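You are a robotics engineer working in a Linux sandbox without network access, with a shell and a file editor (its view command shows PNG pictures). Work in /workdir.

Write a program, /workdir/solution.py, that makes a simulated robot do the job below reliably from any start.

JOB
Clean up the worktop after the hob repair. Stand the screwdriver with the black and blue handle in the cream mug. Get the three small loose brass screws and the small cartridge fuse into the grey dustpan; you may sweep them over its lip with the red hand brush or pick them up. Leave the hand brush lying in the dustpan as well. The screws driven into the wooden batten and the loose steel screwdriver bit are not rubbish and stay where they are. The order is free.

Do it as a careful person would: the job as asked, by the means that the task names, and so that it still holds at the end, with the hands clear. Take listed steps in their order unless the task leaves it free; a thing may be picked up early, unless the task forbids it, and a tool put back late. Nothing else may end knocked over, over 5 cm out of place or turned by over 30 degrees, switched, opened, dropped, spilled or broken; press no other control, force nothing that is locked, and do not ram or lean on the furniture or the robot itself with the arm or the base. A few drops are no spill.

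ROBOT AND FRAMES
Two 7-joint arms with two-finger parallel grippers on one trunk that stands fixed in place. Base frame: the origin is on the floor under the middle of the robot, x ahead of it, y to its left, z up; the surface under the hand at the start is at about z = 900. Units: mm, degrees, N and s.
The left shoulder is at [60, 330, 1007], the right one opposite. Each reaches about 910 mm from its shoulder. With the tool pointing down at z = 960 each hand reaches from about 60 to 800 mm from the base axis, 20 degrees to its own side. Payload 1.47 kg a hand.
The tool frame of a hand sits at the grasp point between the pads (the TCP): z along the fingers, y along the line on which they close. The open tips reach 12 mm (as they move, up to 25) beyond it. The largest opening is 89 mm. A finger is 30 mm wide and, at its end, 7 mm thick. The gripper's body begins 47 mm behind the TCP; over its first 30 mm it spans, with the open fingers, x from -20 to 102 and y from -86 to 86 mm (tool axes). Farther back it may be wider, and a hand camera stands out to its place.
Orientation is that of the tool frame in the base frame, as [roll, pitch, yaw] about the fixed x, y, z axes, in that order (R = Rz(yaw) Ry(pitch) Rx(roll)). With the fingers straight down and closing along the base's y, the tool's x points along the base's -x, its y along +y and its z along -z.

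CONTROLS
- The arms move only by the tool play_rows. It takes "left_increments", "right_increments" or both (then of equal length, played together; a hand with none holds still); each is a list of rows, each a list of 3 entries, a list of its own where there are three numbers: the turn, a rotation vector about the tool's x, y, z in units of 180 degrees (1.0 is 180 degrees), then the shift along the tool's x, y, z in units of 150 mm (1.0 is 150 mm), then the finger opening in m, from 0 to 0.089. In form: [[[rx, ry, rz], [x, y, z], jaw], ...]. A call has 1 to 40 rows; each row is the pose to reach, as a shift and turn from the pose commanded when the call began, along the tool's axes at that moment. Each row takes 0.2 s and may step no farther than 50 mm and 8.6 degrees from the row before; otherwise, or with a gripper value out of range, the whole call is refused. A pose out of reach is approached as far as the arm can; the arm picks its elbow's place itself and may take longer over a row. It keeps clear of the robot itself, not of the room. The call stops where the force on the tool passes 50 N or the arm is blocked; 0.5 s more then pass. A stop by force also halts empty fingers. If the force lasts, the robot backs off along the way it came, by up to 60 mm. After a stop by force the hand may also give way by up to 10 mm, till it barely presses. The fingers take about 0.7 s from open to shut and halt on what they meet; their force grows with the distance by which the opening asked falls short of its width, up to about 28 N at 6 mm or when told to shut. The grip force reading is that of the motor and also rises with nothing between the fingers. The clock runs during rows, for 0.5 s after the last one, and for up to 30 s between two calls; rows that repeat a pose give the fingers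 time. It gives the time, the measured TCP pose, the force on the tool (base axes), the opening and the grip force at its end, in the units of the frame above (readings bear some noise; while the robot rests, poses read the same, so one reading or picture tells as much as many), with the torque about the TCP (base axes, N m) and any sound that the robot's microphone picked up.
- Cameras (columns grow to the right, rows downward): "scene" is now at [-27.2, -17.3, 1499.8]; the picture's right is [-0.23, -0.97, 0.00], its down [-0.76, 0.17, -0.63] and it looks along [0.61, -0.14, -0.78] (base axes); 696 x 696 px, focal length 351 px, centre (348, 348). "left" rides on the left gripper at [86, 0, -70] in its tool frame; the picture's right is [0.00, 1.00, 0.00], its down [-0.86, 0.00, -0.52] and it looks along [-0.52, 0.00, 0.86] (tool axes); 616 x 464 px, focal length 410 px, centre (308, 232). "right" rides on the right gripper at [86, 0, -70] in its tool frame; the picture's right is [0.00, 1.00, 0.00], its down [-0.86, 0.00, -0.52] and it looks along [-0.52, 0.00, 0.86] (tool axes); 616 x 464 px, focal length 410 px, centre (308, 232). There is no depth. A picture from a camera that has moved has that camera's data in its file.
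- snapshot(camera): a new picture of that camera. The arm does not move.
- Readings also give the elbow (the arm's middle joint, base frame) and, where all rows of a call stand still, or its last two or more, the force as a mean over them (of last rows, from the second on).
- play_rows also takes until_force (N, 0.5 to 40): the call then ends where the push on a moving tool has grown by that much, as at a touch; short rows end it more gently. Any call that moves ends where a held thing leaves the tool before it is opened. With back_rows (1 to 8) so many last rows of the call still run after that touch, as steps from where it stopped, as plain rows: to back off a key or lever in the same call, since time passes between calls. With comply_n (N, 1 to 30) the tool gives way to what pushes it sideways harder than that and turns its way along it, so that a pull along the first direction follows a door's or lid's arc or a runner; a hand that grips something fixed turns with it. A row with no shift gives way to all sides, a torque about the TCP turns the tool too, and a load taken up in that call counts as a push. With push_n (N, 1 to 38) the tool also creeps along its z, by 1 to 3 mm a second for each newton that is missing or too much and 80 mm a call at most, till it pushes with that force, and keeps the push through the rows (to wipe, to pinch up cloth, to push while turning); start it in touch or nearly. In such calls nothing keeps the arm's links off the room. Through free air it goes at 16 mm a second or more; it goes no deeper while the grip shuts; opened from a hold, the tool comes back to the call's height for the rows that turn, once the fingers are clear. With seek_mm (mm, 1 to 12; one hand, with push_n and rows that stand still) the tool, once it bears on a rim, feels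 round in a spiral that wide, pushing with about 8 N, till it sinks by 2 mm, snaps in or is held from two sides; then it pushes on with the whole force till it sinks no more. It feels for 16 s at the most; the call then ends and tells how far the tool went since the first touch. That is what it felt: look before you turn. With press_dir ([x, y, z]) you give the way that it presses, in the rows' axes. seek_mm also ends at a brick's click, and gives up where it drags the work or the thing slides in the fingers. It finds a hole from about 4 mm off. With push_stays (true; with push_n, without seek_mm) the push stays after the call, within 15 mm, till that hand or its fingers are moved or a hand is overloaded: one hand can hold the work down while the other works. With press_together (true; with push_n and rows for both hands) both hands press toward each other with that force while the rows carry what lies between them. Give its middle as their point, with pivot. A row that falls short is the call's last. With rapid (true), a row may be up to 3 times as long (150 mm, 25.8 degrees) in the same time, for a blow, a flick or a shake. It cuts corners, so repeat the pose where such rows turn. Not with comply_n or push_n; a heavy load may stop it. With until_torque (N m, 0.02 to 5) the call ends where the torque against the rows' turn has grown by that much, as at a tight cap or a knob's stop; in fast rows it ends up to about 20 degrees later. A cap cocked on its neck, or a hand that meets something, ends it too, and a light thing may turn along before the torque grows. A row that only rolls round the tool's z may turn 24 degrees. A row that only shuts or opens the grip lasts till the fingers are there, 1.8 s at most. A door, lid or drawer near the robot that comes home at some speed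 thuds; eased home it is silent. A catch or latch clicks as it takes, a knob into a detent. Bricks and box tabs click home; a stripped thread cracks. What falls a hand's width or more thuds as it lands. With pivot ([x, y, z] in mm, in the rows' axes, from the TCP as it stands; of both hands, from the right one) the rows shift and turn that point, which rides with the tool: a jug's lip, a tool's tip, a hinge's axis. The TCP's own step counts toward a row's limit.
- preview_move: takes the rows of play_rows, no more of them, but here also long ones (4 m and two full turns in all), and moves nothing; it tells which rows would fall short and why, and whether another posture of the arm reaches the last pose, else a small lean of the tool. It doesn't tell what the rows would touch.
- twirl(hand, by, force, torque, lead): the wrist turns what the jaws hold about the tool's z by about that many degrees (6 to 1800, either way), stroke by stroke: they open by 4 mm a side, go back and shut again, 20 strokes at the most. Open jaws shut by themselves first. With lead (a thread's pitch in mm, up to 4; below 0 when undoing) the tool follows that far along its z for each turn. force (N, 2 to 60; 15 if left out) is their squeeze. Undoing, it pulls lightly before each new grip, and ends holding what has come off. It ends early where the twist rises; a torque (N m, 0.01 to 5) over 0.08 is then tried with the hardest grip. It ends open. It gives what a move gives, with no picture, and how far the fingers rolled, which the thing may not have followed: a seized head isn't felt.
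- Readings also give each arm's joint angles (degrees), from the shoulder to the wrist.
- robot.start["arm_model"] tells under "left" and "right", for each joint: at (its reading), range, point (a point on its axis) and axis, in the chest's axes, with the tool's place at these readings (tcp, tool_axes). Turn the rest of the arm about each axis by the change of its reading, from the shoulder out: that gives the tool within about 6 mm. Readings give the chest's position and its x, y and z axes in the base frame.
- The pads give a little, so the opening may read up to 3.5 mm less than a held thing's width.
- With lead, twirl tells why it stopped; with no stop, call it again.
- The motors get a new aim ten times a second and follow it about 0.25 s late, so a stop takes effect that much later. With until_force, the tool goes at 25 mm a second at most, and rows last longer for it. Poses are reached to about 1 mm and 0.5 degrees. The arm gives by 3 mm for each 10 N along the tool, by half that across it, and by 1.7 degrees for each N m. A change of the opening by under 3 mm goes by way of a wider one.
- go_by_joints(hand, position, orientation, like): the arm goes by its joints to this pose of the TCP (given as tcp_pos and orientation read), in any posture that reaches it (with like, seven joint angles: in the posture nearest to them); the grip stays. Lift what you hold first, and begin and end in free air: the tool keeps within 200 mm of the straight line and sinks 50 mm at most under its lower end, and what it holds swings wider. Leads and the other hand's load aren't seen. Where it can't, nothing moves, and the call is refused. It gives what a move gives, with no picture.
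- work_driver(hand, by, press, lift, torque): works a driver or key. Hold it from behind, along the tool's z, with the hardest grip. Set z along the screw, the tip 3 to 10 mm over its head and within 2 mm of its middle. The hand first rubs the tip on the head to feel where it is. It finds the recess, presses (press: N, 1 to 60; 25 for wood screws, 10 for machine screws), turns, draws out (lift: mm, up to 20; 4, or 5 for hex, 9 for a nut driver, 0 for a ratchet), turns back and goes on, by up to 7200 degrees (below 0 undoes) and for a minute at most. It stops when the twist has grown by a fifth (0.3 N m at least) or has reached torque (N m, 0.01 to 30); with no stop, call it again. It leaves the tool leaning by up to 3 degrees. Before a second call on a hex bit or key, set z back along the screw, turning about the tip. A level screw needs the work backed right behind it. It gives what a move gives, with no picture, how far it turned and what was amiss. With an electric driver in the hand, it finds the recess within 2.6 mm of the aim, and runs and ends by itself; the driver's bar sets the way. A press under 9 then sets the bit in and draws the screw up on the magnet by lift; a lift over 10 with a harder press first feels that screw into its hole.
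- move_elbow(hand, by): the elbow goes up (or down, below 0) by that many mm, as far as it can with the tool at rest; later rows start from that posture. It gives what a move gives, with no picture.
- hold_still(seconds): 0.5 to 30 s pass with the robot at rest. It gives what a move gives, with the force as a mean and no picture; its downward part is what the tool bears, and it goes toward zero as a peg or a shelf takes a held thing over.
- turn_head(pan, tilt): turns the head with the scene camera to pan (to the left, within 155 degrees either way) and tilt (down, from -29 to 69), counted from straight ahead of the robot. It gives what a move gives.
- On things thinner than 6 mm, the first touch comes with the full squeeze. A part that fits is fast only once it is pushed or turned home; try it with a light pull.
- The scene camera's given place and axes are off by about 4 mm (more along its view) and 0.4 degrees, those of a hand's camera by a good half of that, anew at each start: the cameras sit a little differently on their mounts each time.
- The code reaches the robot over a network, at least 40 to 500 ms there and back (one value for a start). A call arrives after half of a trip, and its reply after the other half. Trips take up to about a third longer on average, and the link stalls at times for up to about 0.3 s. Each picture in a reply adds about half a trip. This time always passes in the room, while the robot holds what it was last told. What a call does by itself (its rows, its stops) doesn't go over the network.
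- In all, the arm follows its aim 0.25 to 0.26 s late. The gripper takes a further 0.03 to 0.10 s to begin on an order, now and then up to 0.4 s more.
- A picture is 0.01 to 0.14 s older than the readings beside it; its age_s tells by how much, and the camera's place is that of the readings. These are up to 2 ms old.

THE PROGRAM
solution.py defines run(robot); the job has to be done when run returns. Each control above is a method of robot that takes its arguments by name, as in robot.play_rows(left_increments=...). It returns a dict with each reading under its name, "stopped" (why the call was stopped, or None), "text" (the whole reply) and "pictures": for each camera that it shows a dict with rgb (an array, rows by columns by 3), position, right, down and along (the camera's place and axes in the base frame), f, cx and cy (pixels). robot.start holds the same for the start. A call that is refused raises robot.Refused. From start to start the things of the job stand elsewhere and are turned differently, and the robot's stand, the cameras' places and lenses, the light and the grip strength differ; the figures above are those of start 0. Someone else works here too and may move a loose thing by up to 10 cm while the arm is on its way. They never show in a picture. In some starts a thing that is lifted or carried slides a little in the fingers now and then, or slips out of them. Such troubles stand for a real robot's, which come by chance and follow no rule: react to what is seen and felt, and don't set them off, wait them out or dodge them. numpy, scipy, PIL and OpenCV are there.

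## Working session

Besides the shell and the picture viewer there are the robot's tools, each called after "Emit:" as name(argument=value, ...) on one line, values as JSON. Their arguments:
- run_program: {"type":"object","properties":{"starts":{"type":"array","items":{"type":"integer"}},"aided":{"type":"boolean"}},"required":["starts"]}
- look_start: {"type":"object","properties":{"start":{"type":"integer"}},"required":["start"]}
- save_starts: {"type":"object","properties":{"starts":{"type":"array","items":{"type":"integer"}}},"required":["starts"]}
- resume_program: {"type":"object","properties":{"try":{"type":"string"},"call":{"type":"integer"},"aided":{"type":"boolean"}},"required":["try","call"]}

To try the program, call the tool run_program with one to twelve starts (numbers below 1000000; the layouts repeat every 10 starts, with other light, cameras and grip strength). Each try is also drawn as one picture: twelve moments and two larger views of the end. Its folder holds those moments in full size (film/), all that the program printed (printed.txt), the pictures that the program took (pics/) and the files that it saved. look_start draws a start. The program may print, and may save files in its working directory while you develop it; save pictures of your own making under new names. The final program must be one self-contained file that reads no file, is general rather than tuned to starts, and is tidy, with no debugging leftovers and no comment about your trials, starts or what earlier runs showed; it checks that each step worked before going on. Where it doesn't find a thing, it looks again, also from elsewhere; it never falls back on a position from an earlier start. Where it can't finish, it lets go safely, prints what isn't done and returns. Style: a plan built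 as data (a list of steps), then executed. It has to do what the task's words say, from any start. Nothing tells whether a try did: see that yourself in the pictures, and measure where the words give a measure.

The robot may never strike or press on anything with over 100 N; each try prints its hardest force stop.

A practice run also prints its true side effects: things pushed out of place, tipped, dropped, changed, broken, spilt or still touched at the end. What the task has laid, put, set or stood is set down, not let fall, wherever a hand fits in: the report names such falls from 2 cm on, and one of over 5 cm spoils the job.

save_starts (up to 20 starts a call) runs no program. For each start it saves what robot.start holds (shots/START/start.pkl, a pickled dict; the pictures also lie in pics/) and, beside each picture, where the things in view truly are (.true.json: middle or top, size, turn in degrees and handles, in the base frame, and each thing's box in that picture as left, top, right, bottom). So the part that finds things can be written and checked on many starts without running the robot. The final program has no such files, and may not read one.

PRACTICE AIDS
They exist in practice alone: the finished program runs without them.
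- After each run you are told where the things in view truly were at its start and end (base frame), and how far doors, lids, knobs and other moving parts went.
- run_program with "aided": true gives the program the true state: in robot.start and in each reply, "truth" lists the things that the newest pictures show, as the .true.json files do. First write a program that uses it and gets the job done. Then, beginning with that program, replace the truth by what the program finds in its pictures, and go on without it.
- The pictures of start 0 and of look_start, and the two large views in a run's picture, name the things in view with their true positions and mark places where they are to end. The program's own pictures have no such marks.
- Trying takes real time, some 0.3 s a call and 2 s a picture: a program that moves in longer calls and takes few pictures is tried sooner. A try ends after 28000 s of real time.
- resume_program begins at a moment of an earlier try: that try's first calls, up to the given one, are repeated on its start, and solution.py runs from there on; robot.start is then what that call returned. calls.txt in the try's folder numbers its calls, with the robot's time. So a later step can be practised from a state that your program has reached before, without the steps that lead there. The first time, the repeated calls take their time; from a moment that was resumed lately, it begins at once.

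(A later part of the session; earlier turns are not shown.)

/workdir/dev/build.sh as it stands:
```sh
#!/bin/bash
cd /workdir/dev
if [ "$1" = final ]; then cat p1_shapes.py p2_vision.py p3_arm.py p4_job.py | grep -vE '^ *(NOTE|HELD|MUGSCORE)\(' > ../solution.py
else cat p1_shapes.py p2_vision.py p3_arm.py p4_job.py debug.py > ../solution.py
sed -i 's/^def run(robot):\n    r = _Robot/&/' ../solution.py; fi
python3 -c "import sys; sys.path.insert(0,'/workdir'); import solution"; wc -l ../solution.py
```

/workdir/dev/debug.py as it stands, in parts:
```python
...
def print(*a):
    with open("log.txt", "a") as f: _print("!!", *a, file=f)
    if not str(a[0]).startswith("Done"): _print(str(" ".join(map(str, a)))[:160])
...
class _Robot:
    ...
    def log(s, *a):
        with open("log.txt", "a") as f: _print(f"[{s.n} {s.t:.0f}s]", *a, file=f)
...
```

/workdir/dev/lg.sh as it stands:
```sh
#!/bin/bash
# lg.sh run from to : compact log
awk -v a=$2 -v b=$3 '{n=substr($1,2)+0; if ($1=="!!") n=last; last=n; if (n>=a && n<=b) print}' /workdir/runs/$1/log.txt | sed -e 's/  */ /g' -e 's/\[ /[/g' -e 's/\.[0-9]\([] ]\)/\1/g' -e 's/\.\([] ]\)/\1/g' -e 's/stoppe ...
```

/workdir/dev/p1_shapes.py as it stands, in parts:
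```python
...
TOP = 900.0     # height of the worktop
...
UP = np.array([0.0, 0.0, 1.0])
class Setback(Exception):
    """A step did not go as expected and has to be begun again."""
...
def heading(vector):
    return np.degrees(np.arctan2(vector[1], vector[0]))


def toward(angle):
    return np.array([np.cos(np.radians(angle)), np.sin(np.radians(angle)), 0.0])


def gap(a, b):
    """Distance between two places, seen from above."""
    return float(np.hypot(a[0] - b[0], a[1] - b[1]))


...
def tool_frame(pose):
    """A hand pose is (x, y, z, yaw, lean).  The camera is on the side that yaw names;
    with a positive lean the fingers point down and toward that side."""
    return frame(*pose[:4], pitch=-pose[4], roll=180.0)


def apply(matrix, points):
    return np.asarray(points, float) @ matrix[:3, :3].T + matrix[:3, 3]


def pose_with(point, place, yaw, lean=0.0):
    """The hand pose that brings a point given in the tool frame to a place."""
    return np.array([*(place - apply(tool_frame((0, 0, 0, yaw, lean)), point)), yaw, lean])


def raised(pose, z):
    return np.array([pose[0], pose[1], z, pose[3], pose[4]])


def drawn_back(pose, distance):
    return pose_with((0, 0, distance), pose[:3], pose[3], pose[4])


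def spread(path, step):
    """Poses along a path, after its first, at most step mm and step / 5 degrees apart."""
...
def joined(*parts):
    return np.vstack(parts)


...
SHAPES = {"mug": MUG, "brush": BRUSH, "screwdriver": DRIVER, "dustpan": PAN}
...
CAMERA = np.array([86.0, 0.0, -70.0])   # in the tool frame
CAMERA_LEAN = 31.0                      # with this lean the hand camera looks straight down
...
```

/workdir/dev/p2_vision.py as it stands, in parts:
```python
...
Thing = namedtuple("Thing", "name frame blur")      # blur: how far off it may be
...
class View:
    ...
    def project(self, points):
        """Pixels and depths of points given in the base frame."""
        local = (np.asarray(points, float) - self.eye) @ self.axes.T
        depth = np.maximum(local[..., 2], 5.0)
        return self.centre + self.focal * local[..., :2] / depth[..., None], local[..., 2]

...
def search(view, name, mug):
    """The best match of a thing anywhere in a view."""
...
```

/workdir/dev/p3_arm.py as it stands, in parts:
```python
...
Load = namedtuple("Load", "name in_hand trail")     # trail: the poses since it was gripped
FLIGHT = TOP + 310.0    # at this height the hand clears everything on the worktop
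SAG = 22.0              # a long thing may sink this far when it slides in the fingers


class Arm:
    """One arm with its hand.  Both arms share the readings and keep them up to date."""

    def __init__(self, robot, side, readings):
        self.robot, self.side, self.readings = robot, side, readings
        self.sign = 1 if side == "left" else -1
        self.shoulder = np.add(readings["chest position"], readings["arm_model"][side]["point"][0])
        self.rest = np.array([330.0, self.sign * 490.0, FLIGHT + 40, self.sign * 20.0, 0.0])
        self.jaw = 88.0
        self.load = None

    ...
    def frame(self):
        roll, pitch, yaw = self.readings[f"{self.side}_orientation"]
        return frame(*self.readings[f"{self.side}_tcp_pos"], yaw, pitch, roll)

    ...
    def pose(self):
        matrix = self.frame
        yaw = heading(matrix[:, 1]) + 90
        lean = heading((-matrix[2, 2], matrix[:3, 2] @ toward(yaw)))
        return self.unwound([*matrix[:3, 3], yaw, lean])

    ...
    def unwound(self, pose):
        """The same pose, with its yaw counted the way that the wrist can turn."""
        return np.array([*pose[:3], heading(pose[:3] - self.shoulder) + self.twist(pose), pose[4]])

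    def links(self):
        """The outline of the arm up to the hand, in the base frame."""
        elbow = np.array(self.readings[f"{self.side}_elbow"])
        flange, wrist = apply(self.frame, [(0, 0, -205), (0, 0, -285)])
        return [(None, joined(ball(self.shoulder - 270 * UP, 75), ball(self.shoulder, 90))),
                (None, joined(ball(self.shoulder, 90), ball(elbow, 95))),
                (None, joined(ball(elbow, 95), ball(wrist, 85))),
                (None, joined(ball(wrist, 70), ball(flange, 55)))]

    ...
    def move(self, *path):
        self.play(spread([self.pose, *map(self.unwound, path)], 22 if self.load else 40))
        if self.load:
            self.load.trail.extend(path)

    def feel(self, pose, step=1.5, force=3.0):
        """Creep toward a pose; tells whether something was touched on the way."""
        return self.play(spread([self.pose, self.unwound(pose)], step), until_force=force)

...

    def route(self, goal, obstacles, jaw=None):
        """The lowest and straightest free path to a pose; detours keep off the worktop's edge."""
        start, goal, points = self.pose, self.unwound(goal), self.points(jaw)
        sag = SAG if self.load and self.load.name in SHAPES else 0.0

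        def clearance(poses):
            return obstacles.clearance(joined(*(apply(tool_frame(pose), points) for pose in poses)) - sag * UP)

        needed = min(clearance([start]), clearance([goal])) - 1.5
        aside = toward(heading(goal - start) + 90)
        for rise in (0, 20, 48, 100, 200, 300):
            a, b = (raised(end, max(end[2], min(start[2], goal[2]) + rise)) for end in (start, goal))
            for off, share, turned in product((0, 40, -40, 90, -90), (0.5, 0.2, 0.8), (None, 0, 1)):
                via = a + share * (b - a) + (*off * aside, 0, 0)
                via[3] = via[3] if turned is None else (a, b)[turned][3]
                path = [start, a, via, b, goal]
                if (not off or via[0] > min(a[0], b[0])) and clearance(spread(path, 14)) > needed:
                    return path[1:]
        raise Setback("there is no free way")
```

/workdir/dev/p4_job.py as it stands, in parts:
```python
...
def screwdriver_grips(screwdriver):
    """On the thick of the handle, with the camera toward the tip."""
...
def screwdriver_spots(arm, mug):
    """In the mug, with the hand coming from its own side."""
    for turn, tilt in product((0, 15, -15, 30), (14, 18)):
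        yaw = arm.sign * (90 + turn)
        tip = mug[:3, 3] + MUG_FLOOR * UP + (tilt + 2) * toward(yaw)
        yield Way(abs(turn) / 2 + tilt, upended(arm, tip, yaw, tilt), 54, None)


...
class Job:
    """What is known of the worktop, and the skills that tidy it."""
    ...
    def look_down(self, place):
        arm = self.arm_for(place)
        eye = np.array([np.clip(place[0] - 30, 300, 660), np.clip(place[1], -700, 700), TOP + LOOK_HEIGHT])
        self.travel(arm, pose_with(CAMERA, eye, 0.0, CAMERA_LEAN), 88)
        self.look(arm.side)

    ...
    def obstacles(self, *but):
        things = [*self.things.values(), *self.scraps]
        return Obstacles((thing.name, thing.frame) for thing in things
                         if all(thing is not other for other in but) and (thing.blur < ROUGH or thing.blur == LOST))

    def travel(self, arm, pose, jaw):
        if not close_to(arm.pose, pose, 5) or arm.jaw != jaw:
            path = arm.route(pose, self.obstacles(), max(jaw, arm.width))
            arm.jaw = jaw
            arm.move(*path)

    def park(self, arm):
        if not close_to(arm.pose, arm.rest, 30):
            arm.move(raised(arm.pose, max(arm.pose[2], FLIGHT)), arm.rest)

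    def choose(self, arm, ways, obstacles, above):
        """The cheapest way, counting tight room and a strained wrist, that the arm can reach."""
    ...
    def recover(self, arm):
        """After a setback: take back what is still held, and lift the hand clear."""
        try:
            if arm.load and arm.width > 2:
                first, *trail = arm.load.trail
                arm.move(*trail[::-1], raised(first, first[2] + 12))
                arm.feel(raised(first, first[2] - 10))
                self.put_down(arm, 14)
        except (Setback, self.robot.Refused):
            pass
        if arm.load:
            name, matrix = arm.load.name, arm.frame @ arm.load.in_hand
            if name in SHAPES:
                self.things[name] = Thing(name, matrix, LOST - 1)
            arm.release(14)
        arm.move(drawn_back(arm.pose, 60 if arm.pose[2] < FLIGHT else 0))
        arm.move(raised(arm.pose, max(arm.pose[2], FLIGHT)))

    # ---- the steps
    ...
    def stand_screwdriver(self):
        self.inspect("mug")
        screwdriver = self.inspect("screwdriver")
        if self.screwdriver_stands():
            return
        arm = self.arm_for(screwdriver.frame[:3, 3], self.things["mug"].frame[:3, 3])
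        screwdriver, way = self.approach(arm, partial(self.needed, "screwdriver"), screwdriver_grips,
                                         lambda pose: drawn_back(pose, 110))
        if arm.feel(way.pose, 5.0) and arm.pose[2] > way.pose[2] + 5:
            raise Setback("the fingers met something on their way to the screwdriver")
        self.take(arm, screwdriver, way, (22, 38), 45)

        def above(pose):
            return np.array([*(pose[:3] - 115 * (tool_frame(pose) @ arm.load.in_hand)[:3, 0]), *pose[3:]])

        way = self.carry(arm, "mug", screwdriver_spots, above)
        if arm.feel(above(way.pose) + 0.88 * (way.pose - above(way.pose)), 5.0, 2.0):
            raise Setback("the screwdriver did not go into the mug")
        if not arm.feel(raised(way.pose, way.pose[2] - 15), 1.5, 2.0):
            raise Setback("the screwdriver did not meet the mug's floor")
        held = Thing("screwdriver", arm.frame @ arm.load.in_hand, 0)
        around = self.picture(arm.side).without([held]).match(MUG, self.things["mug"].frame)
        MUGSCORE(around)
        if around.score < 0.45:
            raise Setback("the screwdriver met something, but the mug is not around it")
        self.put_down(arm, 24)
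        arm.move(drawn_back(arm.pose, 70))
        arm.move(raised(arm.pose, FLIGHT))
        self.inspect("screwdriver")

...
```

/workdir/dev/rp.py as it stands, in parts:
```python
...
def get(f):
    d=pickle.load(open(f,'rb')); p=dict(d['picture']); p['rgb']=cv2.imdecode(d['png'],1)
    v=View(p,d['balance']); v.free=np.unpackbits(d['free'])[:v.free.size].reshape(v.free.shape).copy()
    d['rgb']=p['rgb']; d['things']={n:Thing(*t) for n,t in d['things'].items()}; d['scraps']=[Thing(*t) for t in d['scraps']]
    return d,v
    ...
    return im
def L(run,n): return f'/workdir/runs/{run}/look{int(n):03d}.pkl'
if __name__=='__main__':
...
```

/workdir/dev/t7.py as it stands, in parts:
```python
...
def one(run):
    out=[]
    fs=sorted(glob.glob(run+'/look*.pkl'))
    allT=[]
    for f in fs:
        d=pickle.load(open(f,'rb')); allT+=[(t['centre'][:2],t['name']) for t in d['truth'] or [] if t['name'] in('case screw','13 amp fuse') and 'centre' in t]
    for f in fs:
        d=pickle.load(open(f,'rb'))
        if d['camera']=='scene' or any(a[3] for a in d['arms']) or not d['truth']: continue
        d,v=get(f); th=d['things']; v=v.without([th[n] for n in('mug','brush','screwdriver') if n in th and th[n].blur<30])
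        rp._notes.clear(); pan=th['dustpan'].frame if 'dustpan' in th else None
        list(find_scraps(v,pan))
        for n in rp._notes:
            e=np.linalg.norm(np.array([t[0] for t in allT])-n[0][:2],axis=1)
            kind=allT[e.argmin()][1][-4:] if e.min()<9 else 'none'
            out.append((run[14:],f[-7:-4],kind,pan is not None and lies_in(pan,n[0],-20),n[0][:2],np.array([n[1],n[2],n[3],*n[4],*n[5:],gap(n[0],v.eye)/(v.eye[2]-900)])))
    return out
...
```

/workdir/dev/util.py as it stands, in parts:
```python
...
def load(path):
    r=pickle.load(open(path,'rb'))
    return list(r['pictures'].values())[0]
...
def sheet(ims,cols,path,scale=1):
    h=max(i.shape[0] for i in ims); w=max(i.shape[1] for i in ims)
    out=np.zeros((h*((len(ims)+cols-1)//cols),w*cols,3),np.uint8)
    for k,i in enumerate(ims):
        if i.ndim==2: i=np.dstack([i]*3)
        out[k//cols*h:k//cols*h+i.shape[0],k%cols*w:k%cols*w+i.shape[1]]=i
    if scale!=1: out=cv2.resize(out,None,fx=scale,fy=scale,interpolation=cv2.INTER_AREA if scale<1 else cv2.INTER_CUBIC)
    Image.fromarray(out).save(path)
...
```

```bash
cd /workdir/dev && grep -h "NOT" ../runs/011*/log.txt; ./lg.sh 011_start125 140 200 230 | grep -v "^.*choose" | head -70
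cat > ends.py <<'EOF'
# last look at the pan and at the mug of each run, raw crops
from rp import *
ims=[]
for run in sorted(sum((glob.glob('/workdir/runs/'+p) for p in sys.argv[1:]),[])):
    fs=sorted(glob.glob(run+'/look*.pkl')); got={}
    for f in fs[::-1]:
        d,v=get(f)
        if d['camera']=='scene': continue
        for name,pt,size in (('dustpan',(110,0,0),(330,260)),('mug',(0,0,70),(190,260))):
            if name in got or name not in d['things']: continue
            p=apply(d['things'][name].frame,pt)
            if gap(p,v.eye)<110: got[name]=cv2.getRectSubPix(d['rgb'],size,tuple(map(float,v.project(p)[0])))
        if len(got)==2: break
    im=np.hstack([got.get('mug',np.zeros((260,190,3),np.uint8)),got.get('dustpan',np.zeros((260,330,3),np.uint8))]); cv2.putText(im,run[14:].split('start')[-1],(3,16),0,.6,(255,255,0),2); ims.append(im)
sheet(ims,3,'v.png')
EOF
python3 ends.py '011_*'
```

```text
[140 204s] rows left 23 [631 238 928] [180 -20 17] w 53 q [18 12 -7 115 -14 36 39] 
[141 206s] rows left 1 [631 238 928] [-179 -20 17] w 31 q [18 12 -7 115 -14 37 39] 
[142 207s] rows left 3 [632 239 974 ] [-179 -19 17] w 31 q [18 9 -7 111 -13 44 38] 
[144 207s] held 0.94 seen 1.00 shift [-1 -0 -4] pitch 1.9
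[144 207s] look scene mug[540 39]-141b3 pan[492 -401]-90b4 brush[544 -418]180b3 f[423 -477] s[470 -476] s[518 -481] s[562 -483]
[146 212s] rows left 8 [630 237 1132] [-179 -19 17] w 31 q [18 6 -6 88 -10 69 33] 
[148 212s] held 0.94 seen 1.00 shift [-1 -0 -4 ] pitch 1.7
[148 212s] look scene mug[540 39]-141b3 pan[492 -401]-90b4 brush[544 -418]180b3 f[423 -477] s[470 -476] s[518 -481] s[562 -483]
[149 214s] rows left 8 [616 194 1174] [179 -3 33] w 31 q [18 27 -5 47 0 104 47] 
[151 214s] held 0.94 seen 1.00 shift [-2 -0 -4] pitch 2.0
[151 214s] look scene mug[540 39]-141b3 pan[492 -401]-90b4 brush[544 -418]180b3 f[423 -477] s[470 -476] s[518 -481] s[562 -483]
[152 216s] rows left 8 [608 175 1173 ] [-180 2 38] w 31 q [16 39 -4 25 5 117 54] 
!! Setback: the left arm fell short
[152 216s] == recover
[153 221s] rows left 20 [632 239 941] [179 -20 17] w 31 q [19 11 -8 114 -13 38 39] 
[154 224s] rows left 16 [630 238 928] [179 -20 17] w 31 q [19 12 -8 115 -14 36 39]  TOUCH 
[155 225s] rows left 1 [631 237 928] [179 -20 17] w 45 q [19 12 -8 115 -14 36 40] 
[156 226s] rows left 2 [608 232 987] [-179 -20 17] w 45 q [20 4 -7 114 -14 45 40] 
[157 228s] rows left 6 [611 230 1207 ] [179 -19 17] w 45 q [19 7 -6 75 -10 81 32] 
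[157 228s] == recover
[158 230s] rows right 1 [329 -491 1247] [-179 -0 -20 ] w 88 q [-23 -21 -5 90 -2 111 -9] 
[159 230s] rows right 1 [329 -491 1247 ] [-179 -0 -20 ] w 88 q [-23 -21 -5 90 -2 111 -9] 
[159 230s] == inspect mug
[160 232s] rows left 6 [471 40 1196] [-179 -30 -0] w 87 q [32 -12 10 101 -20 68 46] 
[161 232s] look left mug[534 36]-141b3 pan[492 -401]-90b4 brush[544 -418]180b3 drv[680 249]18b8 f[423 -477] s[470 -476] s[518 -481] s[562 -483]
[161 232s] == inspect drv
[162 236s] rows left 8 [611 250 1193] [179 -31 0 ] w 87 q [21 -6 -10 98 -7 57 13] 
[163 236s] look left mug[534 36]-141b3 pan[492 -401]-90b4 brush[544 -418]180b3 drv[675 251]18b4 f[471 121] f[423 -477] s[470 -476] s[518 -481] s[562 -483]
[165 239s] rows left 6 [597 223 1031] [-179 -20 18] w 53 q [21 1 -6 111 -14 52 41] 
[166 239s] look left mug[534 36]-141b3 pan[492 -401]-90b4 brush[544 -418]180b3 drv[676 251]18b2 f[471 121] f[423 -477] s[470 -476] s[518 -481] s[562 -483]
[168 245s] rows left 22 [631 235 932] [179 -20 18] w 53 q [19 12 -7 115 -14 37 40] 
[169 246s] rows left 1 [631 235 932] [-179 -20 18] w 32 q [19 12 -8 114 -14 38 40] 
[170 248s] rows left 3 [631 234 976] [-179 -19 18] w 32 q [19 9 -7 110 -13 44 39] 
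[172 248s] held 0.92 seen 1.00 shift [-1 0 -9] pitch 3.9
[172 248s] look scene mug[534 36]-141b3 pan[492 -401]-90b4 brush[544 -418]180b3 f[471 121] f[423 -477] s[470 -476] s[518 -481] s[562 -483]
[174 254s] rows left 8 [632 237 1135] [179 -20 18] w 32 q [18 7 -6 88 -10 69 33] 
[176 254s] held 0.92 seen 1.00 shift [0 -0 0] pitch -0.4
[176 254s] look scene mug[534 36]-141b3 pan[492 -401]-90b4 brush[544 -418]180b3 f[471 121] f[423 -477] s[470 -476] s[518 -481] s[562 -483]
[177 257s] rows left 8 [609 184 1176] [180 -3 34] w 32 q [21 27 -10 46 2 105 48] 
[179 257s] held 0.93 seen 1.00 shift [0 0 0] pitch -0.0
[179 257s] look scene mug[534 36]-141b3 pan[492 -401]-90b4 brush[544 -418]180b3 f[471 121] f[423 -477] s[470 -476] s[518 -481] s[562 -483]
[180 259s] rows left 7 [604 168 1174] [-179 2 40] w 32 q [17 40 -8 22 8 119 55] 
!! Setback: the left arm fell short
[180 259s] == recover
[181 264s] rows left 20 [631 237 943] [179 -20 18] w 32 q [15 11 -3 114 -15 39 41] 
[182 267s] rows left 15 [631 235 932] [179 -20 18] w 32 q [15 12 -3 114 -15 38 42]  TOUCH 
[183 268s] rows left 1 [631 234 931] [-179 -20 18 ] w 45 q [15 12 -3 114 -16 37 42] 
[184 268s] rows left 2 [608 227 989] [180 -19 18] w 45 q [16 4 -2 114 -14 46 40] 
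[185 270s] rows left 6 [614 227 1208] [180 -19 18] w 45 q [16 8 -1 73 -11 82 33] 
[185 270s] == recover
[186 271s] rows right 1 [328 -490 1247] [179 -0 -20 ] w 88 q [-23 -21 -5 90 -2 111 -8] 
[187 272s] rows right 1 [329 -491 1247] [-179 -0 -20 ] w 88 q [-23 -21 -5 90 -2 111 -9] 
[187 272s] == inspect mug
[188 274s] rows left 8 [466 34 1192] [-179 -30 0] w 88 q [28 -12 15 102 -19 67 47] 
[189 274s] look left mug[534 36]-142b3 pan[492 -401]-90b4 brush[544 -418]180b3 drv[676 247 ]21b8 f[423 -477] s[470 -476] s[518 -481] s[562 -483]
[189 274s] == inspect drv
[190 283s] rows left 8 [607 249 1197] [-180 -31 0] w 88 q [18 -7 -7 99 -8 57 13] 
[191 283s] look left mug[534 36]-142b3 pan[492 -401]-90b4 brush[544 -418]180b3 drv[674 249]20b4 f[423 -477] s[470 -476] s[518 -481] s[562 -483]
[193 296s] rows left 6 [594 221 1035] [179 -20 20] w 54 q [18 1 -2 111 -14 53 43] 
[194 296s] look left mug[534 36]-142b3 pan[492 -401]-90b4 brush[544 -418]180b3 drv[679 250]20b2 f[423 -477] s[470 -476] s[518 -481] s[562 -483]
[196 303s] rows left 23 [632 232 930] [-179 -19 20] w 54 q [16 13 -4 113 -16 39 44] 
[197 305s] rows left 1 [632 232 930] [179 -19 20] w 31 q [16 12 -4 113 -15 38 43] 
[198 306s] rows left 3 [631 232 974] [-179 -19 20 ] w 31 q [16 10 -3 110 -14 45 42] 
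[200 306s] held 0.93 seen 1.00 shift [-0 0 0] pitch -0.0
[200 306s] look scene mug[534 36]-142b3 pan[492 -401]-90b4 brush[544 -418]180b3 f[423 -477] s[470 -476] s[518 -481] s[562 -483]
```

View /workdir/dev/v.png

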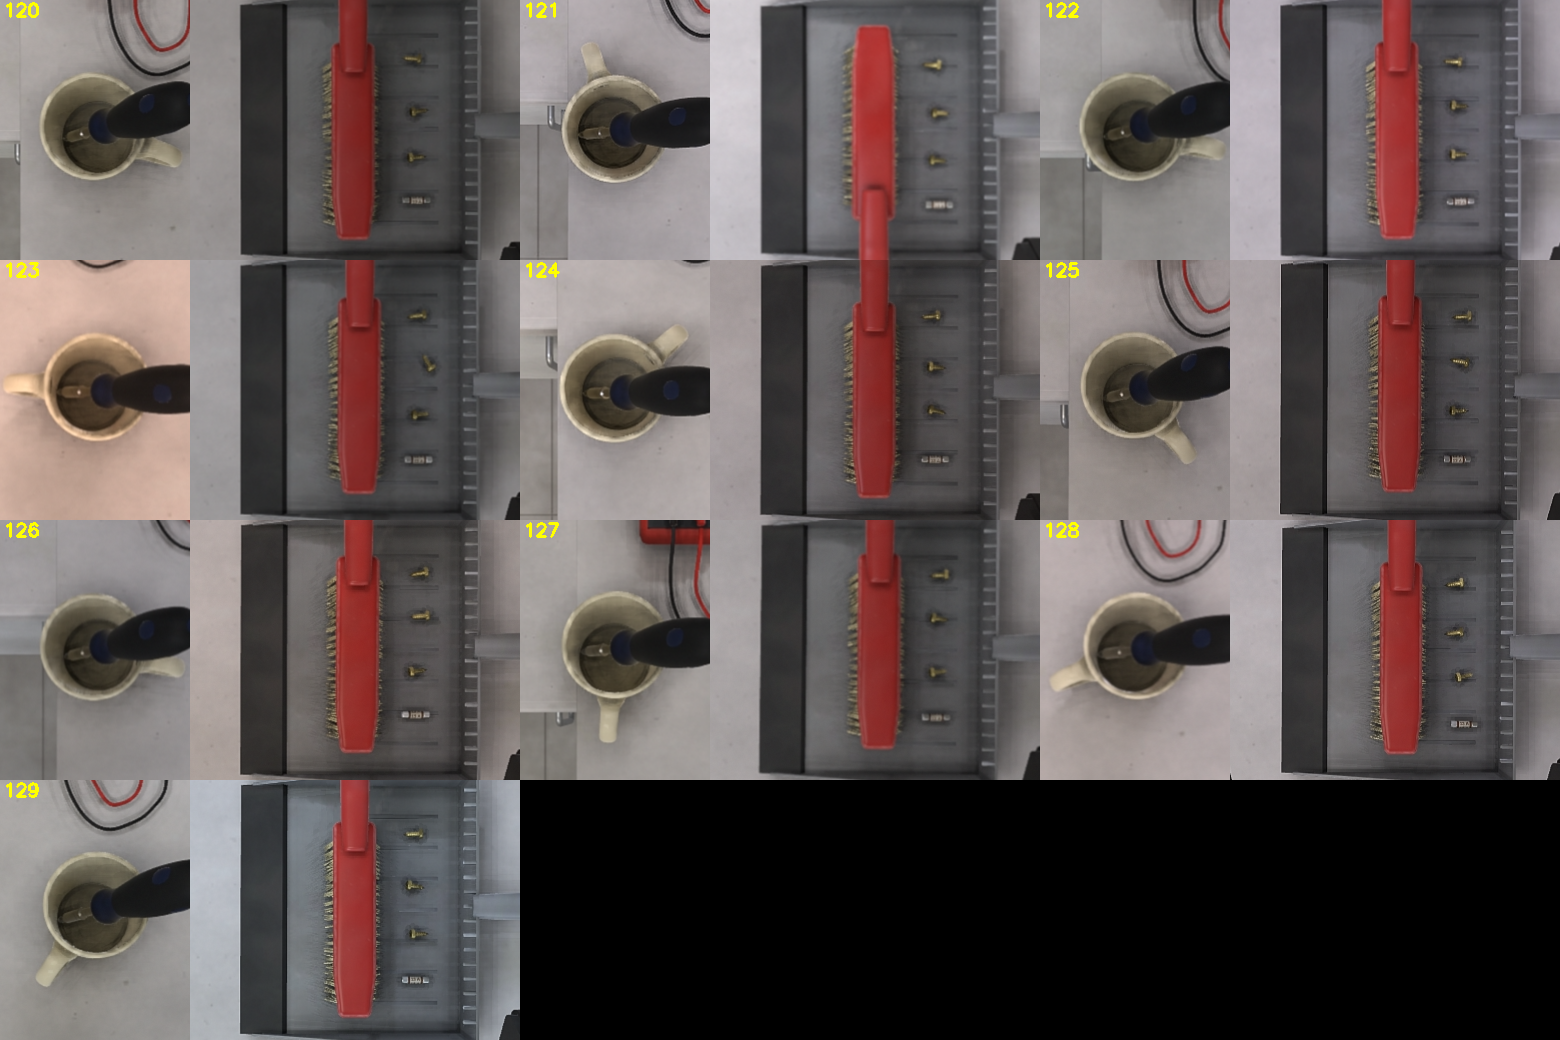

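```bash
cd /workdir/dev && python3 - <<'EOF'
from rp import *
import re
for k in (0,5,13):
    s=pickle.load(open(f'/workdir/shots/{k}/start.pkl','rb'))
    for side in('left','right'):
        P=np.array(s['arm_model'][side]['point']); print(k,side,s['chest position'],P[0],P[1],np.linalg.norm(P[3]-P[1]).round(),np.linalg.norm(P[5]-P[3]).round(), np.linalg.norm(P[5]-s['arm_model'][side]['tcp']).round())
print(s['arm_model']['left']['range'])
sh={'left':np.array([60,330,1007]),'right':np.array([60,-330,1007])}
R=[]
for f in glob.glob('/workdir/runs/011*/log.txt'):
  for l in open(f):
    m=re.search(r'rows (\w+) \d+ \[(.*?)\] \[(.*?)\] w \S+ q \[(.*?)\]',l)
    if m:
        p,o,q=(np.array(m[i].split(),float) for i in (2,3,4))
        R.append((np.linalg.norm(apply(frame(*p,o[2],o[1],o[0]),(0,0,-285))-sh[m[1]]),q[3],*np.abs(q[[1,5]])))
R=np.array(R)
for a in range(240,740,40):
    k=(R[:,0]>a)&(R[:,0]<=a+40)
    if k.any(): print(a,k.sum(),R[k,1].min(),R[k,1].max(),R[k,2:].max(axis=0))
EOF
```

```text
0 left [0.1, -0.1, 1007.1] [ 60. 330.   0.] [ 60. 330.   0.] 298.0 351.0 258.0
0 right [0.1, -0.1, 1007.1] [  60. -330.    0.] [  60. -330.    0.] 298.0 351.0 258.0
5 left [0.1, 0.0, 1007.0] [ 60. 330.   0.] [ 60. 330.   0.] 298.0 351.0 258.0
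5 right [0.1, 0.0, 1007.0] [  60. -330.    0.] [  60. -330.    0.] 298.0 351.0 258.0
13 left [-0.1, 0.1, 1007.1] [ 60. 330.   0.] [ 60. 330.   0.] 298.0 351.0 258.0
13 right [-0.1, 0.1, 1007.1] [  60. -330.    0.] [  60. -330.    0.] 298.0 351.0 258.0
[[-175.0, 175.0], [-116.0, 118.0], [-175.0, 175.0], [-3.0, 181.0], [-175.0, 175.0], [-95.0, 178.0], [-175.0, 175.0]]
320 5 155.0 157.0 [43. 67.]
360 31 146.0 151.0 [33. 63.]
400 68 133.0 144.0 [45. 84.]
440 196 123.0 137.0 [64. 80.]
480 241 115.0 128.0 [44. 86.]
520 273 106.0 119.0 [53. 92.]
560 138 97.0 109.0 [42. 99.]
600 157 83.0 98.0 [ 30. 116.]
640 27 68.0 85.0 [ 23. 109.]
680 15 46.0 69.0 [ 30. 115.]
720 16 15.0 44.0 [ 44. 120.]
```

```bash
cd /workdir/dev && python3 - <<'EOF'
def sub(f,a,b):
    s=open(f).read(); assert s.count(a)==1,(f,a,s.count(a)); open(f,'w').write(s.replace(a,b))
sub('p3_arm.py','''SAG = 22.0              # a long thing may sink this far when it slides in the fingers
''','''SAG = 22.0              # a long thing may sink this far when it slides in the fingers
WRIST = (0, 0, -285)    # in the tool frame
STRETCH = 685.0         # with the wrist this far from the shoulder the elbow is still well bent
''')
sub('p3_arm.py','''apply(self.frame, [(0, 0, -205), (0, 0, -285)])''','''apply(self.frame, [(0, 0, -205), WRIST])''')
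sub('p3_arm.py','''    def links(self):''','''    def stretch(self, pose):
        return np.linalg.norm(apply(tool_frame(pose), WRIST) - self.shoulder)

    def pulled_in(self, pose):
        """A pose moved toward the shoulder, at its height, until it is easy to reach."""
        inward = np.array([*toward(heading(self.shoulder - pose[:3])), 0, 0])
        poses = [pose + distance * inward for distance in range(0, 400, 10)]
        return next((pose for pose in poses if self.stretch(pose) < STRETCH), poses[-1])

    def links(self):''')
sub('p3_arm.py','''    def feel(self''','''    def rise(self):
        """Straight up out of the low things, then on up to where nothing is in the way."""
        if self.pose[2] < FLIGHT - 10:
            self.move(raised(self.pose, max(self.pose[2], TOP + 150)), self.pulled_in(raised(self.pose, FLIGHT)))

    def feel(self''')
sub('p3_arm.py','''        aside = toward(heading(goal - start) + 90)
        for rise in (0, 20, 48, 100, 200, 300):''','''        stretch = max(STRETCH, self.stretch(start), self.stretch(goal)) + 5
        aside = toward(heading(goal - start) + 90)
        for rise in (0, 20, 48, 80, 115, 150, 200, 300):''')
sub('p3_arm.py','''                if (not off or via[0] > min(a[0], b[0])) and clearance(spread(path, 14)) > needed:
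                    return path[1:]''','''                if ((not off or via[0] > min(a[0], b[0])) and max(map(self.stretch, spread(path, 70))) < stretch
                        and clearance(spread(path, 14)) > needed):
                    return path[1:]''')
sub('p4_job.py','''        self.travel(arm, pose_with(CAMERA, eye, 0.0, CAMERA_LEAN), 88)''','''        self.travel(arm, arm.pulled_in(pose_with(CAMERA, eye, 0.0, CAMERA_LEAN)), 88)''')
sub('p4_job.py','''            arm.move(raised(arm.pose, max(arm.pose[2], FLIGHT)), arm.rest)''','''            arm.rise()
            arm.move(arm.rest)''')
sub('p4_job.py','''        arm.move(drawn_back(arm.pose, 60 if arm.pose[2] < FLIGHT else 0))
        arm.move(raised(arm.pose, max(arm.pose[2], FLIGHT)))
''','''        if arm.pose[2] < TOP + 200:
            arm.move(drawn_back(arm.pose, 60))
        arm.rise()
''')
sub('p4_job.py','''        arm.move(raised(arm.pose, FLIGHT))
''','''        arm.rise()
''')
sub('p4_job.py','115 * (tool_frame','128 * (tool_frame')
sub('p4_job.py','0.88 * (way.pose','0.89 * (way.pose')
EOF
./build.sh
cat > t9.py <<'EOF'
# offline: screwdriver carry planning with moved mugs / screwdrivers
from rp import *
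class R: pass
rng=np.random.default_rng(0)
s=pickle.load(open('/workdir/shots/0/start.pkl','rb'))
import collections
C=collections.Counter()
for k in range(80):
    off=np.array([rng.choice([-50,0,50]),rng.choice([-50,0,50]),0])
    mug=frame(*(np.array([490,110,TOP])+off+np.append(rng.uniform(-70,70,2),0)),rng.uniform(0,360))
    drv=frame(*(np.array([622,303,TOP+14])+off+91*toward(18)+np.append(rng.uniform(-40,40,2),0)),18+rng.uniform(-30,30)*(k%2))
    rd=dict(s); r=R(); r.start=rd; job=Job(r); arm=job.arms[0]
    def setpose(p):
        e=Rotation.from_matrix(tool_frame(p)[:3,:3]).as_euler('xyz',degrees=True); arm.readings['left_tcp_pos']=list(p[:3]); arm.readings['left_orientation']=list(e)
    arm.can_reach=lambda *p: all(arm.stretch(q)<715 for q in p)
    job.things={'mug':Thing('mug',mug,3),'screwdriver':Thing('screwdriver',drv,3)}
    try:
        th=job.things['screwdriver']; way=job.choose(arm,screwdriver_grips(th),job.obstacles(th),lambda p:drawn_back(p,110))
        job.things.pop('screwdriver'); ih=np.linalg.solve(tool_frame(way.pose),way.thing); ih=frame(0,0,12,0,-rng.uniform(0,10))@frame(0,0,-12)@ih
        arm.load=Load('screwdriver',ih,[]); setpose(raised(way.pose,way.pose[2]+45)); arm.readings['left_gripper_width']=32
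        above=lambda pose: np.array([*(pose[:3] - 128 * (tool_frame(pose) @ ih)[:3, 0]), *pose[3:]])
        w=job.choose(arm,screwdriver_spots(arm,mug),job.obstacles(job.things['mug']),above)
        t=time.time(); p=arm.route(above(w.pose),job.obstacles()); t=time.time()-t
        C[round(p[0][2]-arm.pose[2])]+=1
        if t>2 or k<3: print(k,round(t,1),mug[:2,3].round(),drv[:2,3].round(),np.round(p[1]),np.round(p[-1]), 'pitch',round(heading(ih[[0,2],0])))
    except Setback as e: print(k,e,mug[:2,3].round(),drv[:2,3].round(),heading(drv[:,0]).round())
print(C)
EOF
python3 t9.py
```

```text
1215 ../solution.py
0 2.4 [508.  46.] [784. 364.] [ 580.  167. 1113.   54.  -14.] [ 508.   12. 1171.   90.  -49.] pitch 27
1 3.1 [551. 154.] [737. 294.] [ 584.  232. 1100.   90.  -15.] [ 551.  122. 1154.   90.  -74.] pitch 2
2 3.7 [446. 132.] [621. 351.] [ 543.  122. 1148.   76.  -36.] [ 446.   98. 1171.   90.  -50.] pitch 26
3 3.9 [424. 180.] [673. 343.] [ 478.  144. 1148.   29.  -38.] [ 424.  146. 1171.   90.  -52.] pitch 24
5 3.9 [515. 123.] [750. 362.] [ 563.  224. 1113.   90.  -15.] [ 515.   90. 1171.   90.  -50.] pitch 26
6 3.2 [487. 100.] [689. 246.] [ 581.   52. 1145.   90.  -50.] [ 487.   66. 1168.   90.  -64.] pitch 12
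14 2.7 [472. 196.] [793. 346.] [ 534.  159. 1147.   76.  -40.] [ 472.  163. 1170.   90.  -55.] pitch 21
15 3.4 [480. 175.] [689. 310.] [ 555.   85. 1145.   80.  -49.] [ 480.  141. 1168.   90.  -64.] pitch 12
16 2.7 [410.  72.] [683. 286.] [ 513.   28. 1141.   76.  -37.] [ 410.   39. 1171.   90.  -52.] pitch 24
17 3.7 [508. 224.] [713. 389.] [ 595.  153. 1145.   90.  -50.] [ 508.  190. 1168.   90.  -65.] pitch 11
19 3.1 [461.  28.] [694. 251.] [ 558.  -26. 1147.   90.  -40.] [ 461.   -5. 1170.   90.  -55.] pitch 21
20 3.7 [480. 108.] [731. 316.] [ 581.   68. 1148.   90.  -34.] [ 480.   74. 1172.   90.  -47.] pitch 29
21 2.7 [491. 138.] [694. 356.] [ 588.   90. 1148.   80.  -34.] [ 491.  104. 1171.   90.  -48.] pitch 28
22 2.8 [504. 220.] [687. 361.] [ 598.  179. 1146.   90.  -45.] [ 504.  185. 1169.   90.  -59.] pitch 17
23 3.6 [393. 145.] [663. 387.] [ 459.  250. 1113.   45.  -15.] [ 393.  112. 1171.   90.  -51.] pitch 25
24 4.1 [482. 177.] [719. 353.] [ 580.  129. 1148.   76.  -36.] [ 482.  144. 1171.   90.  -50.] pitch 26
28 2.6 [459. 160.] [672. 367.] [ 558.  131. 1148.   76.  -37.] [ 459.  126. 1171.   90.  -51.] pitch 25
32 5.5 [382. 189.] [682. 367.] [ 444.  161. 1147.   76.  -39.] [ 382.  156. 1170.   90.  -54.] pitch 22
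33 4.2 [478. 116.] [701. 291.] [ 571.   53. 1146.   79.  -44.] [ 478.   81. 1169.   90.  -57.] pitch 19
34 3.4 [469. 105.] [686. 275.] [ 565.   61. 1148.   76.  -33.] [ 469.   71. 1172.   90.  -46.] pitch 30
35 3.2 [525. 168.] [738. 347.] [ 562.  234. 1131.   48.  -14.] [ 525.  134. 1171.   90.  -48.] pitch 28
36 3.7 [433.  95.] [707. 325.] [ 537.   57. 1141.   76.  -36.] [ 433.   61. 1171.   90.  -50.] pitch 26
37 3.4 [601.  86.] [790. 288.] [ 603.  267. 1106.   90.    6.] [ 601.   52. 1171.   90.  -49.] pitch 27
38 3.6 [536. 115.] [748. 319.] [ 576.  179. 1130.   90.  -16.] [ 536.   81. 1171.   90.  -52.] pitch 24
40 4.3 [438. 166.] [674. 317.] [ 531.  107. 1148.   76.  -35.] [ 438.  132. 1171.   90.  -49.] pitch 27
41 6.8 [416. 172.] [660. 293.] [ 512.  121. 1148.   72.  -34.] [ 416.  138. 1172.   90.  -47.] pitch 29
42 4.1 [448. 121.] [620. 398.] [ 545.  128. 1142.   76.  -36.] [ 448.   87. 1171.   90.  -50.] pitch 26
43 4.5 [480.  74.] [750. 370.] [ 565.  158. 1113.   67.  -17.] [ 480.   41. 1170.   90.  -54.] pitch 22
44 2.3 [517.  59.] [726. 363.] [ 555.  173. 1113.   90.  -17.] [ 517.   26. 1170.   90.  -54.] pitch 22
46 2.8 [435. 153.] [687. 401.] [ 539.  127. 1142.   76.  -35.] [ 435.  119. 1171.   90.  -49.] pitch 27
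47 3.4 [419.  63.] [622. 257.] [ 471.   30. 1147.   45.  -39.] [ 419.   30. 1170.   90.  -54.] pitch 22
49 there is no free way [598. 205.] [778. 348.] 14.0
51 2.6 [502. 124.] [747. 287.] [ 556.  172. 1131.   69.  -14.] [ 502.   90. 1171.   90.  -48.] pitch 28
52 2.6 [494. 178.] [661. 359.] [ 589.  162. 1147.   76.  -39.] [ 494.  145. 1170.   90.  -54.] pitch 22
53 2.5 [445. 134.] [627. 341.] [ 542.  123. 1142.   75.  -36.] [ 445.  100. 1171.   90.  -50.] pitch 26
55 3.0 [497. 226.] [761. 408.] [ 563.  280. 1131.   54.  -16.] [ 497.  193. 1171.   90.  -51.] pitch 25
56 2.8 [492.  90.] [773. 271.] [ 498.  201. 1113.   90.  -15.] [ 492.   56. 1171.   90.  -50.] pitch 26
57 3.7 [424. 113.] [690. 345.] [ 488.  212. 1113.   90.  -15.] [ 424.   79. 1171.   90.  -50.] pitch 26
58 2.5 [455. 117.] [659. 406.] [ 556.  117. 1141.   76.  -40.] [ 455.   84. 1170.   90.  -55.] pitch 21
59 2.9 [447.  49.] [734. 323.] [ 521.  163. 1113.    6.  -17.] [ 447.   16. 1171.   90.  -53.] pitch 23
61 2.8 [453.  88.] [662. 340.] [ 554.   69. 1141.   77.  -38.] [ 453.   54. 1171.   90.  -52.] pitch 24
63 2.2 [488.  16.] [740. 318.] [ 551.  121. 1113.   90.  -15.] [ 488.  -18. 1171.   90.  -51.] pitch 25
66 4.3 [488. 230.] [735. 362.] [ 576.  160. 1147.   90.  -39.] [ 488.  197. 1170.   90.  -54.] pitch 22
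67 2.4 [442.  67.] [688. 316.] [ 546.   42. 1142.   76.  -36.] [ 442.   34. 1171.   90.  -50.] pitch 26
68 3.2 [441. 129.] [714. 413.] [ 511.  233. 1113.   18.  -16.] [ 441.   96. 1171.   90.  -52.] pitch 24
69 4.9 [402.  81.] [688. 263.] [ 496.   11. 1148.   78.  -36.] [ 402.   47. 1171.   90.  -50.] pitch 26
71 4.6 [373. 142.] [636. 370.] [ 472.  315. 1078.   19.    5.] [ 373.  109. 1171.   90.  -53.] pitch 23
72 3.2 [478. 144.] [722. 394.] [ 582.  121. 1141.   76.  -36.] [ 478.  110. 1171.   90.  -50.] pitch 26
74 3.6 [484. 196.] [725. 366.] [ 581.  144. 1147.   90.  -39.] [ 484.  162. 1171.   90.  -53.] pitch 23
75 3.3 [521.  85.] [724. 288.] [ 553.  176. 1131.   42.  -15.] [ 521.   51. 1171.   90.  -49.] pitch 27
76 3.0 [496.  49.] [728. 275.] [ 546.  124. 1130.   54.  -16.] [ 496.   16. 1171.   90.  -52.] pitch 24
77 3.5 [502. 110.] [772. 375.] [ 568.  231. 1113.   43.  -15.] [ 502.   76. 1171.   90.  -49.] pitch 27
78 3.7 [443. 187.] [742. 401.] [ 546.  137. 1142.   76.  -33.] [ 443.  152. 1172.   90.  -47.] pitch 29
79 4.3 [396.  24.] [661. 278.] [ 459.  132. 1113.   90.  -14.] [ 396.  -10. 1171.   90.  -48.] pitch 28
Counter({80: 43, 115: 26, 48: 10})
```

```bash
cd /workdir/dev && python3 - <<'EOF'
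s=open('p3_arm.py').read()
a=s.index('    def route(')
s=s[:a]+'''    def route(self, goal, obstacles, jaw=None):
        """The lowest and straightest free path to a pose; detours keep off the worktop's edge."""
        start, goal, points = self.pose, self.unwound(goal), self.points(jaw)
        sag = SAG if self.load and self.load.name in SHAPES else 0.0

        def clearance(poses):
            return obstacles.clearance(joined(*(apply(tool_frame(pose), points) for pose in poses)) - sag * UP)

        needed = min(clearance([start]), clearance([goal])) - 1.5
        stretch = max(STRETCH, self.stretch(start), self.stretch(goal)) + 5
        aside = toward(heading(goal - start) + 90)
        detours = (0, 40, -40, 90, -90) if abs(goal[2] - start[2]) < 60 else (0,)
        for rise in (0, 20, 48, 80, 115, 150, 200, 300):
            a, b = (raised(end, max(end[2], min(start[2], goal[2]) + rise)) for end in (start, goal))
            for off, (share, turned) in product(detours, BENDS):
                via = np.append((a + share * (b - a))[:3] + off * aside, (a + turned * (b - a))[3:])
                path = [start, a, via, b, goal]
                if ((not off or via[0] > min(a[0], b[0])) and max(map(self.stretch, spread(path, 70))) < stretch
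                        and clearance(spread(path, 14)) > needed):
                    return path[1:]
        raise Setback("there is no free way")
'''
s=s.replace('''STRETCH = 685.0''','''STRETCH = 685.0''').replace('''

class Arm:''','''# Where a path may bend: the shares of the way and of the hand's turn that are done by then.
BENDS = [(0.5, 0.5), (0.5, 0.25), (0.5, 0), (0.5, 1), (0.2, 0.2), (0.2, 0), (0.2, 1), (0.8, 0.8), (0.8, 0), (0.8, 1)]


class Arm:''')
open('p3_arm.py','w').write(s)
EOF
sed -i 's/if t>2 or k<3/if t>1.5 or k<8/' t9.py; ./build.sh; python3 t9.py
```

```text
1217 ../solution.py
0 0.5 [508.  46.] [784. 364.] [ 580.  167. 1083.   18.   20.] [ 508.   12. 1171.   90.  -49.] pitch 27
1 there is no free way [551. 154.] [737. 294.] 32.0
2 0.2 [446. 132.] [621. 351.] [ 454.  140. 1132.   18.   20.] [ 446.   98. 1171.   90.  -50.] pitch 26
3 0.4 [424. 180.] [673. 343.] [ 449.  172. 1132.   29.   20.] [ 424.  146. 1171.   90.  -52.] pitch 24
4 there is no free way [571.  64.] [757. 312.] 18.0
5 0.4 [515. 123.] [750. 362.] [ 534.  143. 1132.    2.   20.] [ 515.   90. 1171.   90.  -50.] pitch 26
6 0.7 [487. 100.] [689. 246.] [ 522.  135. 1095.   18.   10.] [ 487.   66. 1168.   90.  -64.] pitch 12
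7 there is no free way [581.  72.] [751. 307.] -7.0
8 there is no free way [564.  18.] [748. 250.] 18.0
12 there is no free way [556. 115.] [707. 260.] 18.0
13 there is no free way [545.  52.] [722. 300.] 25.0
18 there is no free way [597.  46.] [752. 358.] 18.0
27 there is no free way [536. 218.] [792. 351.] -8.0
29 there is no free way [581.  53.] [734. 356.] 17.0
30 there is no free way [555. 102.] [734. 289.] 18.0
31 there is no free way [587.  43.] [798. 304.] 17.0
37 there is no free way [601.  86.] [790. 288.] -10.0
49 there is no free way [598. 205.] [778. 348.] 14.0
50 there is no free way [601.   3.] [744. 320.] 18.0
60 there is no free way [551. 114.] [770. 345.] 18.0
64 there is no free way [561. 125.] [754. 403.] 18.0
65 there is no free way [550.  10.] [753. 302.] 25.0
70 there is no free way [595.  64.] [728. 297.] 18.0
73 there is no free way [581. 172.] [725. 367.] 44.0
Counter({0: 41, 20: 11, 48: 8, 80: 1})
```

```bash
cd /workdir/dev && python3 - <<'EOF'
def sub(f,a,b):
    s=open(f).read(); assert s.count(a)==1,(f,a,s.count(a)); open(f,'w').write(s.replace(a,b))
s=open('p3_arm.py').read()
a=s.index('    def stretch('); b=s.index('    def links(')
s=s[:a]+'''    def pulled_in(self, pose):
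        """A pose moved toward the shoulder, at its height, as far as it takes to reach it with ease."""
        x, y, z = apply(tool_frame(pose), WRIST) - self.shoulder
        excess = np.hypot(x, y) - np.sqrt(max(STRETCH ** 2 - z ** 2, 0))
        return pose - max(excess, 0) * np.append(toward(heading((x, y))), (0, 0))

'''+s[b:]
open('p3_arm.py','w').write(s)
sub('p3_arm.py','''        stretch = max(STRETCH, self.stretch(start), self.stretch(goal)) + 5
''','')
sub('p3_arm.py','''                path = [start, a, via, b, goal]
                if ((not off or via[0] > min(a[0], b[0])) and max(map(self.stretch, spread(path, 70))) < stretch
                        and clearance(spread(path, 14)) > needed):
                    return path[1:]
''','''                path = [*map(self.pulled_in, spread([start, a, via, b, goal], 38)[:-1]), goal]
                if (not off or via[0] > min(a[0], b[0])) and clearance(spread([start, *path], 14)) > needed:
                    return path
''')
sub('p4_job.py','(22, 38), 45)','(22, 38), 70)')
EOF
sed -i 's/arm.can_reach=.*/arm.can_reach=lambda *p: all(gap(arm.pulled_in(q),q)<35 for q in p)/; s/way.pose\[2\]+45/way.pose[2]+70/; s/C\[round(p\[0\]\[2\]-arm.pose\[2\])\]+=1/C[len(p)]+=1/; s/np.round(p\[1\])/np.round(p[len(p)\/\/2])/' t9.py; ./build.sh; python3 t9.py
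```

```text
1212 ../solution.py
0 0.1 [508.  46.] [784. 364.] [ 554.  111. 1116.   44.   -5.] [ 508.   12. 1171.   90.  -49.] pitch 27
1 0.4 [551. 154.] [737. 294.] [ 570.  160. 1116.   59.  -35.] [ 551.  122. 1154.   90.  -74.] pitch 2
2 0.1 [446. 132.] [621. 351.] [ 458.  158. 1122.   49.  -10.] [ 446.   98. 1171.   90.  -50.] pitch 26
3 0.1 [424. 180.] [673. 343.] [ 463.  186. 1118.   53.   -8.] [ 424.  146. 1171.   90.  -52.] pitch 24
4 0.1 [571.  64.] [757. 312.] [ 555.  109. 1122.   49.  -11.] [ 571.   30. 1171.   90.  -52.] pitch 24
5 0.1 [515. 123.] [750. 362.] [ 544.  170. 1120.   37.   -8.] [ 515.   90. 1171.   90.  -50.] pitch 26
6 0.4 [487. 100.] [689. 246.] [ 513.  116. 1124.   51.  -24.] [ 487.   66. 1168.   90.  -64.] pitch 12
7 0.0 [581.  72.] [751. 307.] [ 564.  136. 1118.   30.   -6.] [ 581.   39. 1171.   90.  -50.] pitch 26
Counter({18: 30, 19: 16, 17: 12, 21: 8, 16: 7, 20: 5, 13: 1, 14: 1})
```

```bash
cd /workdir/dev && cat > moved.py <<'EOF'
# things whose believed place jumped between looks (not by being carried)
import pickle,glob,sys,numpy as np
for run in sorted(sum((glob.glob('/workdir/runs/'+p) for p in sys.argv[1:]),[])):
    last={}; out=[]; picks=[]; pan0=None; seen=[]
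    for f in sorted(glob.glob(run+'/look*.pkl')):
        d=pickle.load(open(f,'rb'))
        for a in d['arms']:
            if a[3]: last.pop(a[3][0],None)
        for n,(_,fr,b) in d['things'].items():
            if b<9:
                if n in last and np.linalg.norm(fr[:2,3]-last[n][:2,3])>14: out.append(f"{f[-7:-4]}:{n}{(fr[:2,3]-last[n][:2,3]).round()}")
                last[n]=fr
                if n=='dustpan' and pan0 is None: pan0=fr[:2,3]
        if pan0 is not None:
            for n,fr,b in d['scraps']:
                p=fr[:2,3]-pan0+(440,-256)
                if p[1]>-250 and np.linalg.norm(np.array([(444,-106),(505,-60),(425,-20),(507,-140)]+seen)-p,axis=1).min()>14 and p[1]<110 and p[0]<640: seen.append(tuple(p)); out.append(f"{f[-7:-4]}:{n}@{p.round()}")
    if out: print(run[14:],*out)
EOF
python3 moved.py '009_*' '010_*' '011_*'; grep -h " held " ../runs/011*/log.txt | awk '{print $4,$NF}' | sort -k2 -n | sed -n '1,3p;$p' ; for r in ../runs/011*; do echo $r $(grep " held " $r/log.txt | awk '{printf "%s ",$NF}' | cut -c1-60) $(grep mugscore $r/log.txt | awk '{print $4}'); done
```

```text
009_start1 144:screwdriver[-3. 23.]
009_start3 012:fuse@[369.  78.]
009_start6 117:screwdriver[14.  4.] 120:screwdriver[-14.  -3.]
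009_start9 162:screwdriver[ 28. -10.] 166:screwdriver[-34.  22.]
010_start2022 151:screwdriver[ 4. 15.]
011_start120 170:screwdriver[-6. 18.]
011_start123 177:screwdriver[-3. 16.]
011_start124 108:screw@[499.  53.]
011_start125 132:screwdriver[13.  6.] 135:screwdriver[-13.  -7.]
011_start127 166:screwdriver[ 5. 16.]
0.94 -5.2
0.93 -3.1
0.93 -3.0
0.92 9.2
../runs/011_start120 1.3 0.8 2.2 2.8 3.7 0.5 0.92
../runs/011_start121 3.6 3.1 9.2 -0.4 -0.2 0.1 0.84
../runs/011_start122 2.2 0.9 2.2 3.5 0.2 1.2 0.92
../runs/011_start123 2.0 0.6 1.8 2.6 3.0 8.2 -0.9 0.94
../runs/011_start124 -5.2 0.2 2.1 2.8 4.4 5.4 -0.3 0.91
../runs/011_start125 1.9 1.7 2.0 3.9 -0.4 -0.0 -0.0 0.0 0.1 -1.7 -1.6 -0.3 -2.2 - 0.84
../runs/011_start126 2.9 3.3 3.3 5.1 0.9 1.0 0.91
../runs/011_start127 0.1 0.3 1.6 1.6 3.0 3.0 0.87
../runs/011_start128 1.8 -0.0 3.0 2.9 3.0 3.5 0.9
../runs/011_start129 3.2 1.4 5.5 -0.1 1.3 3.0 0.88
```

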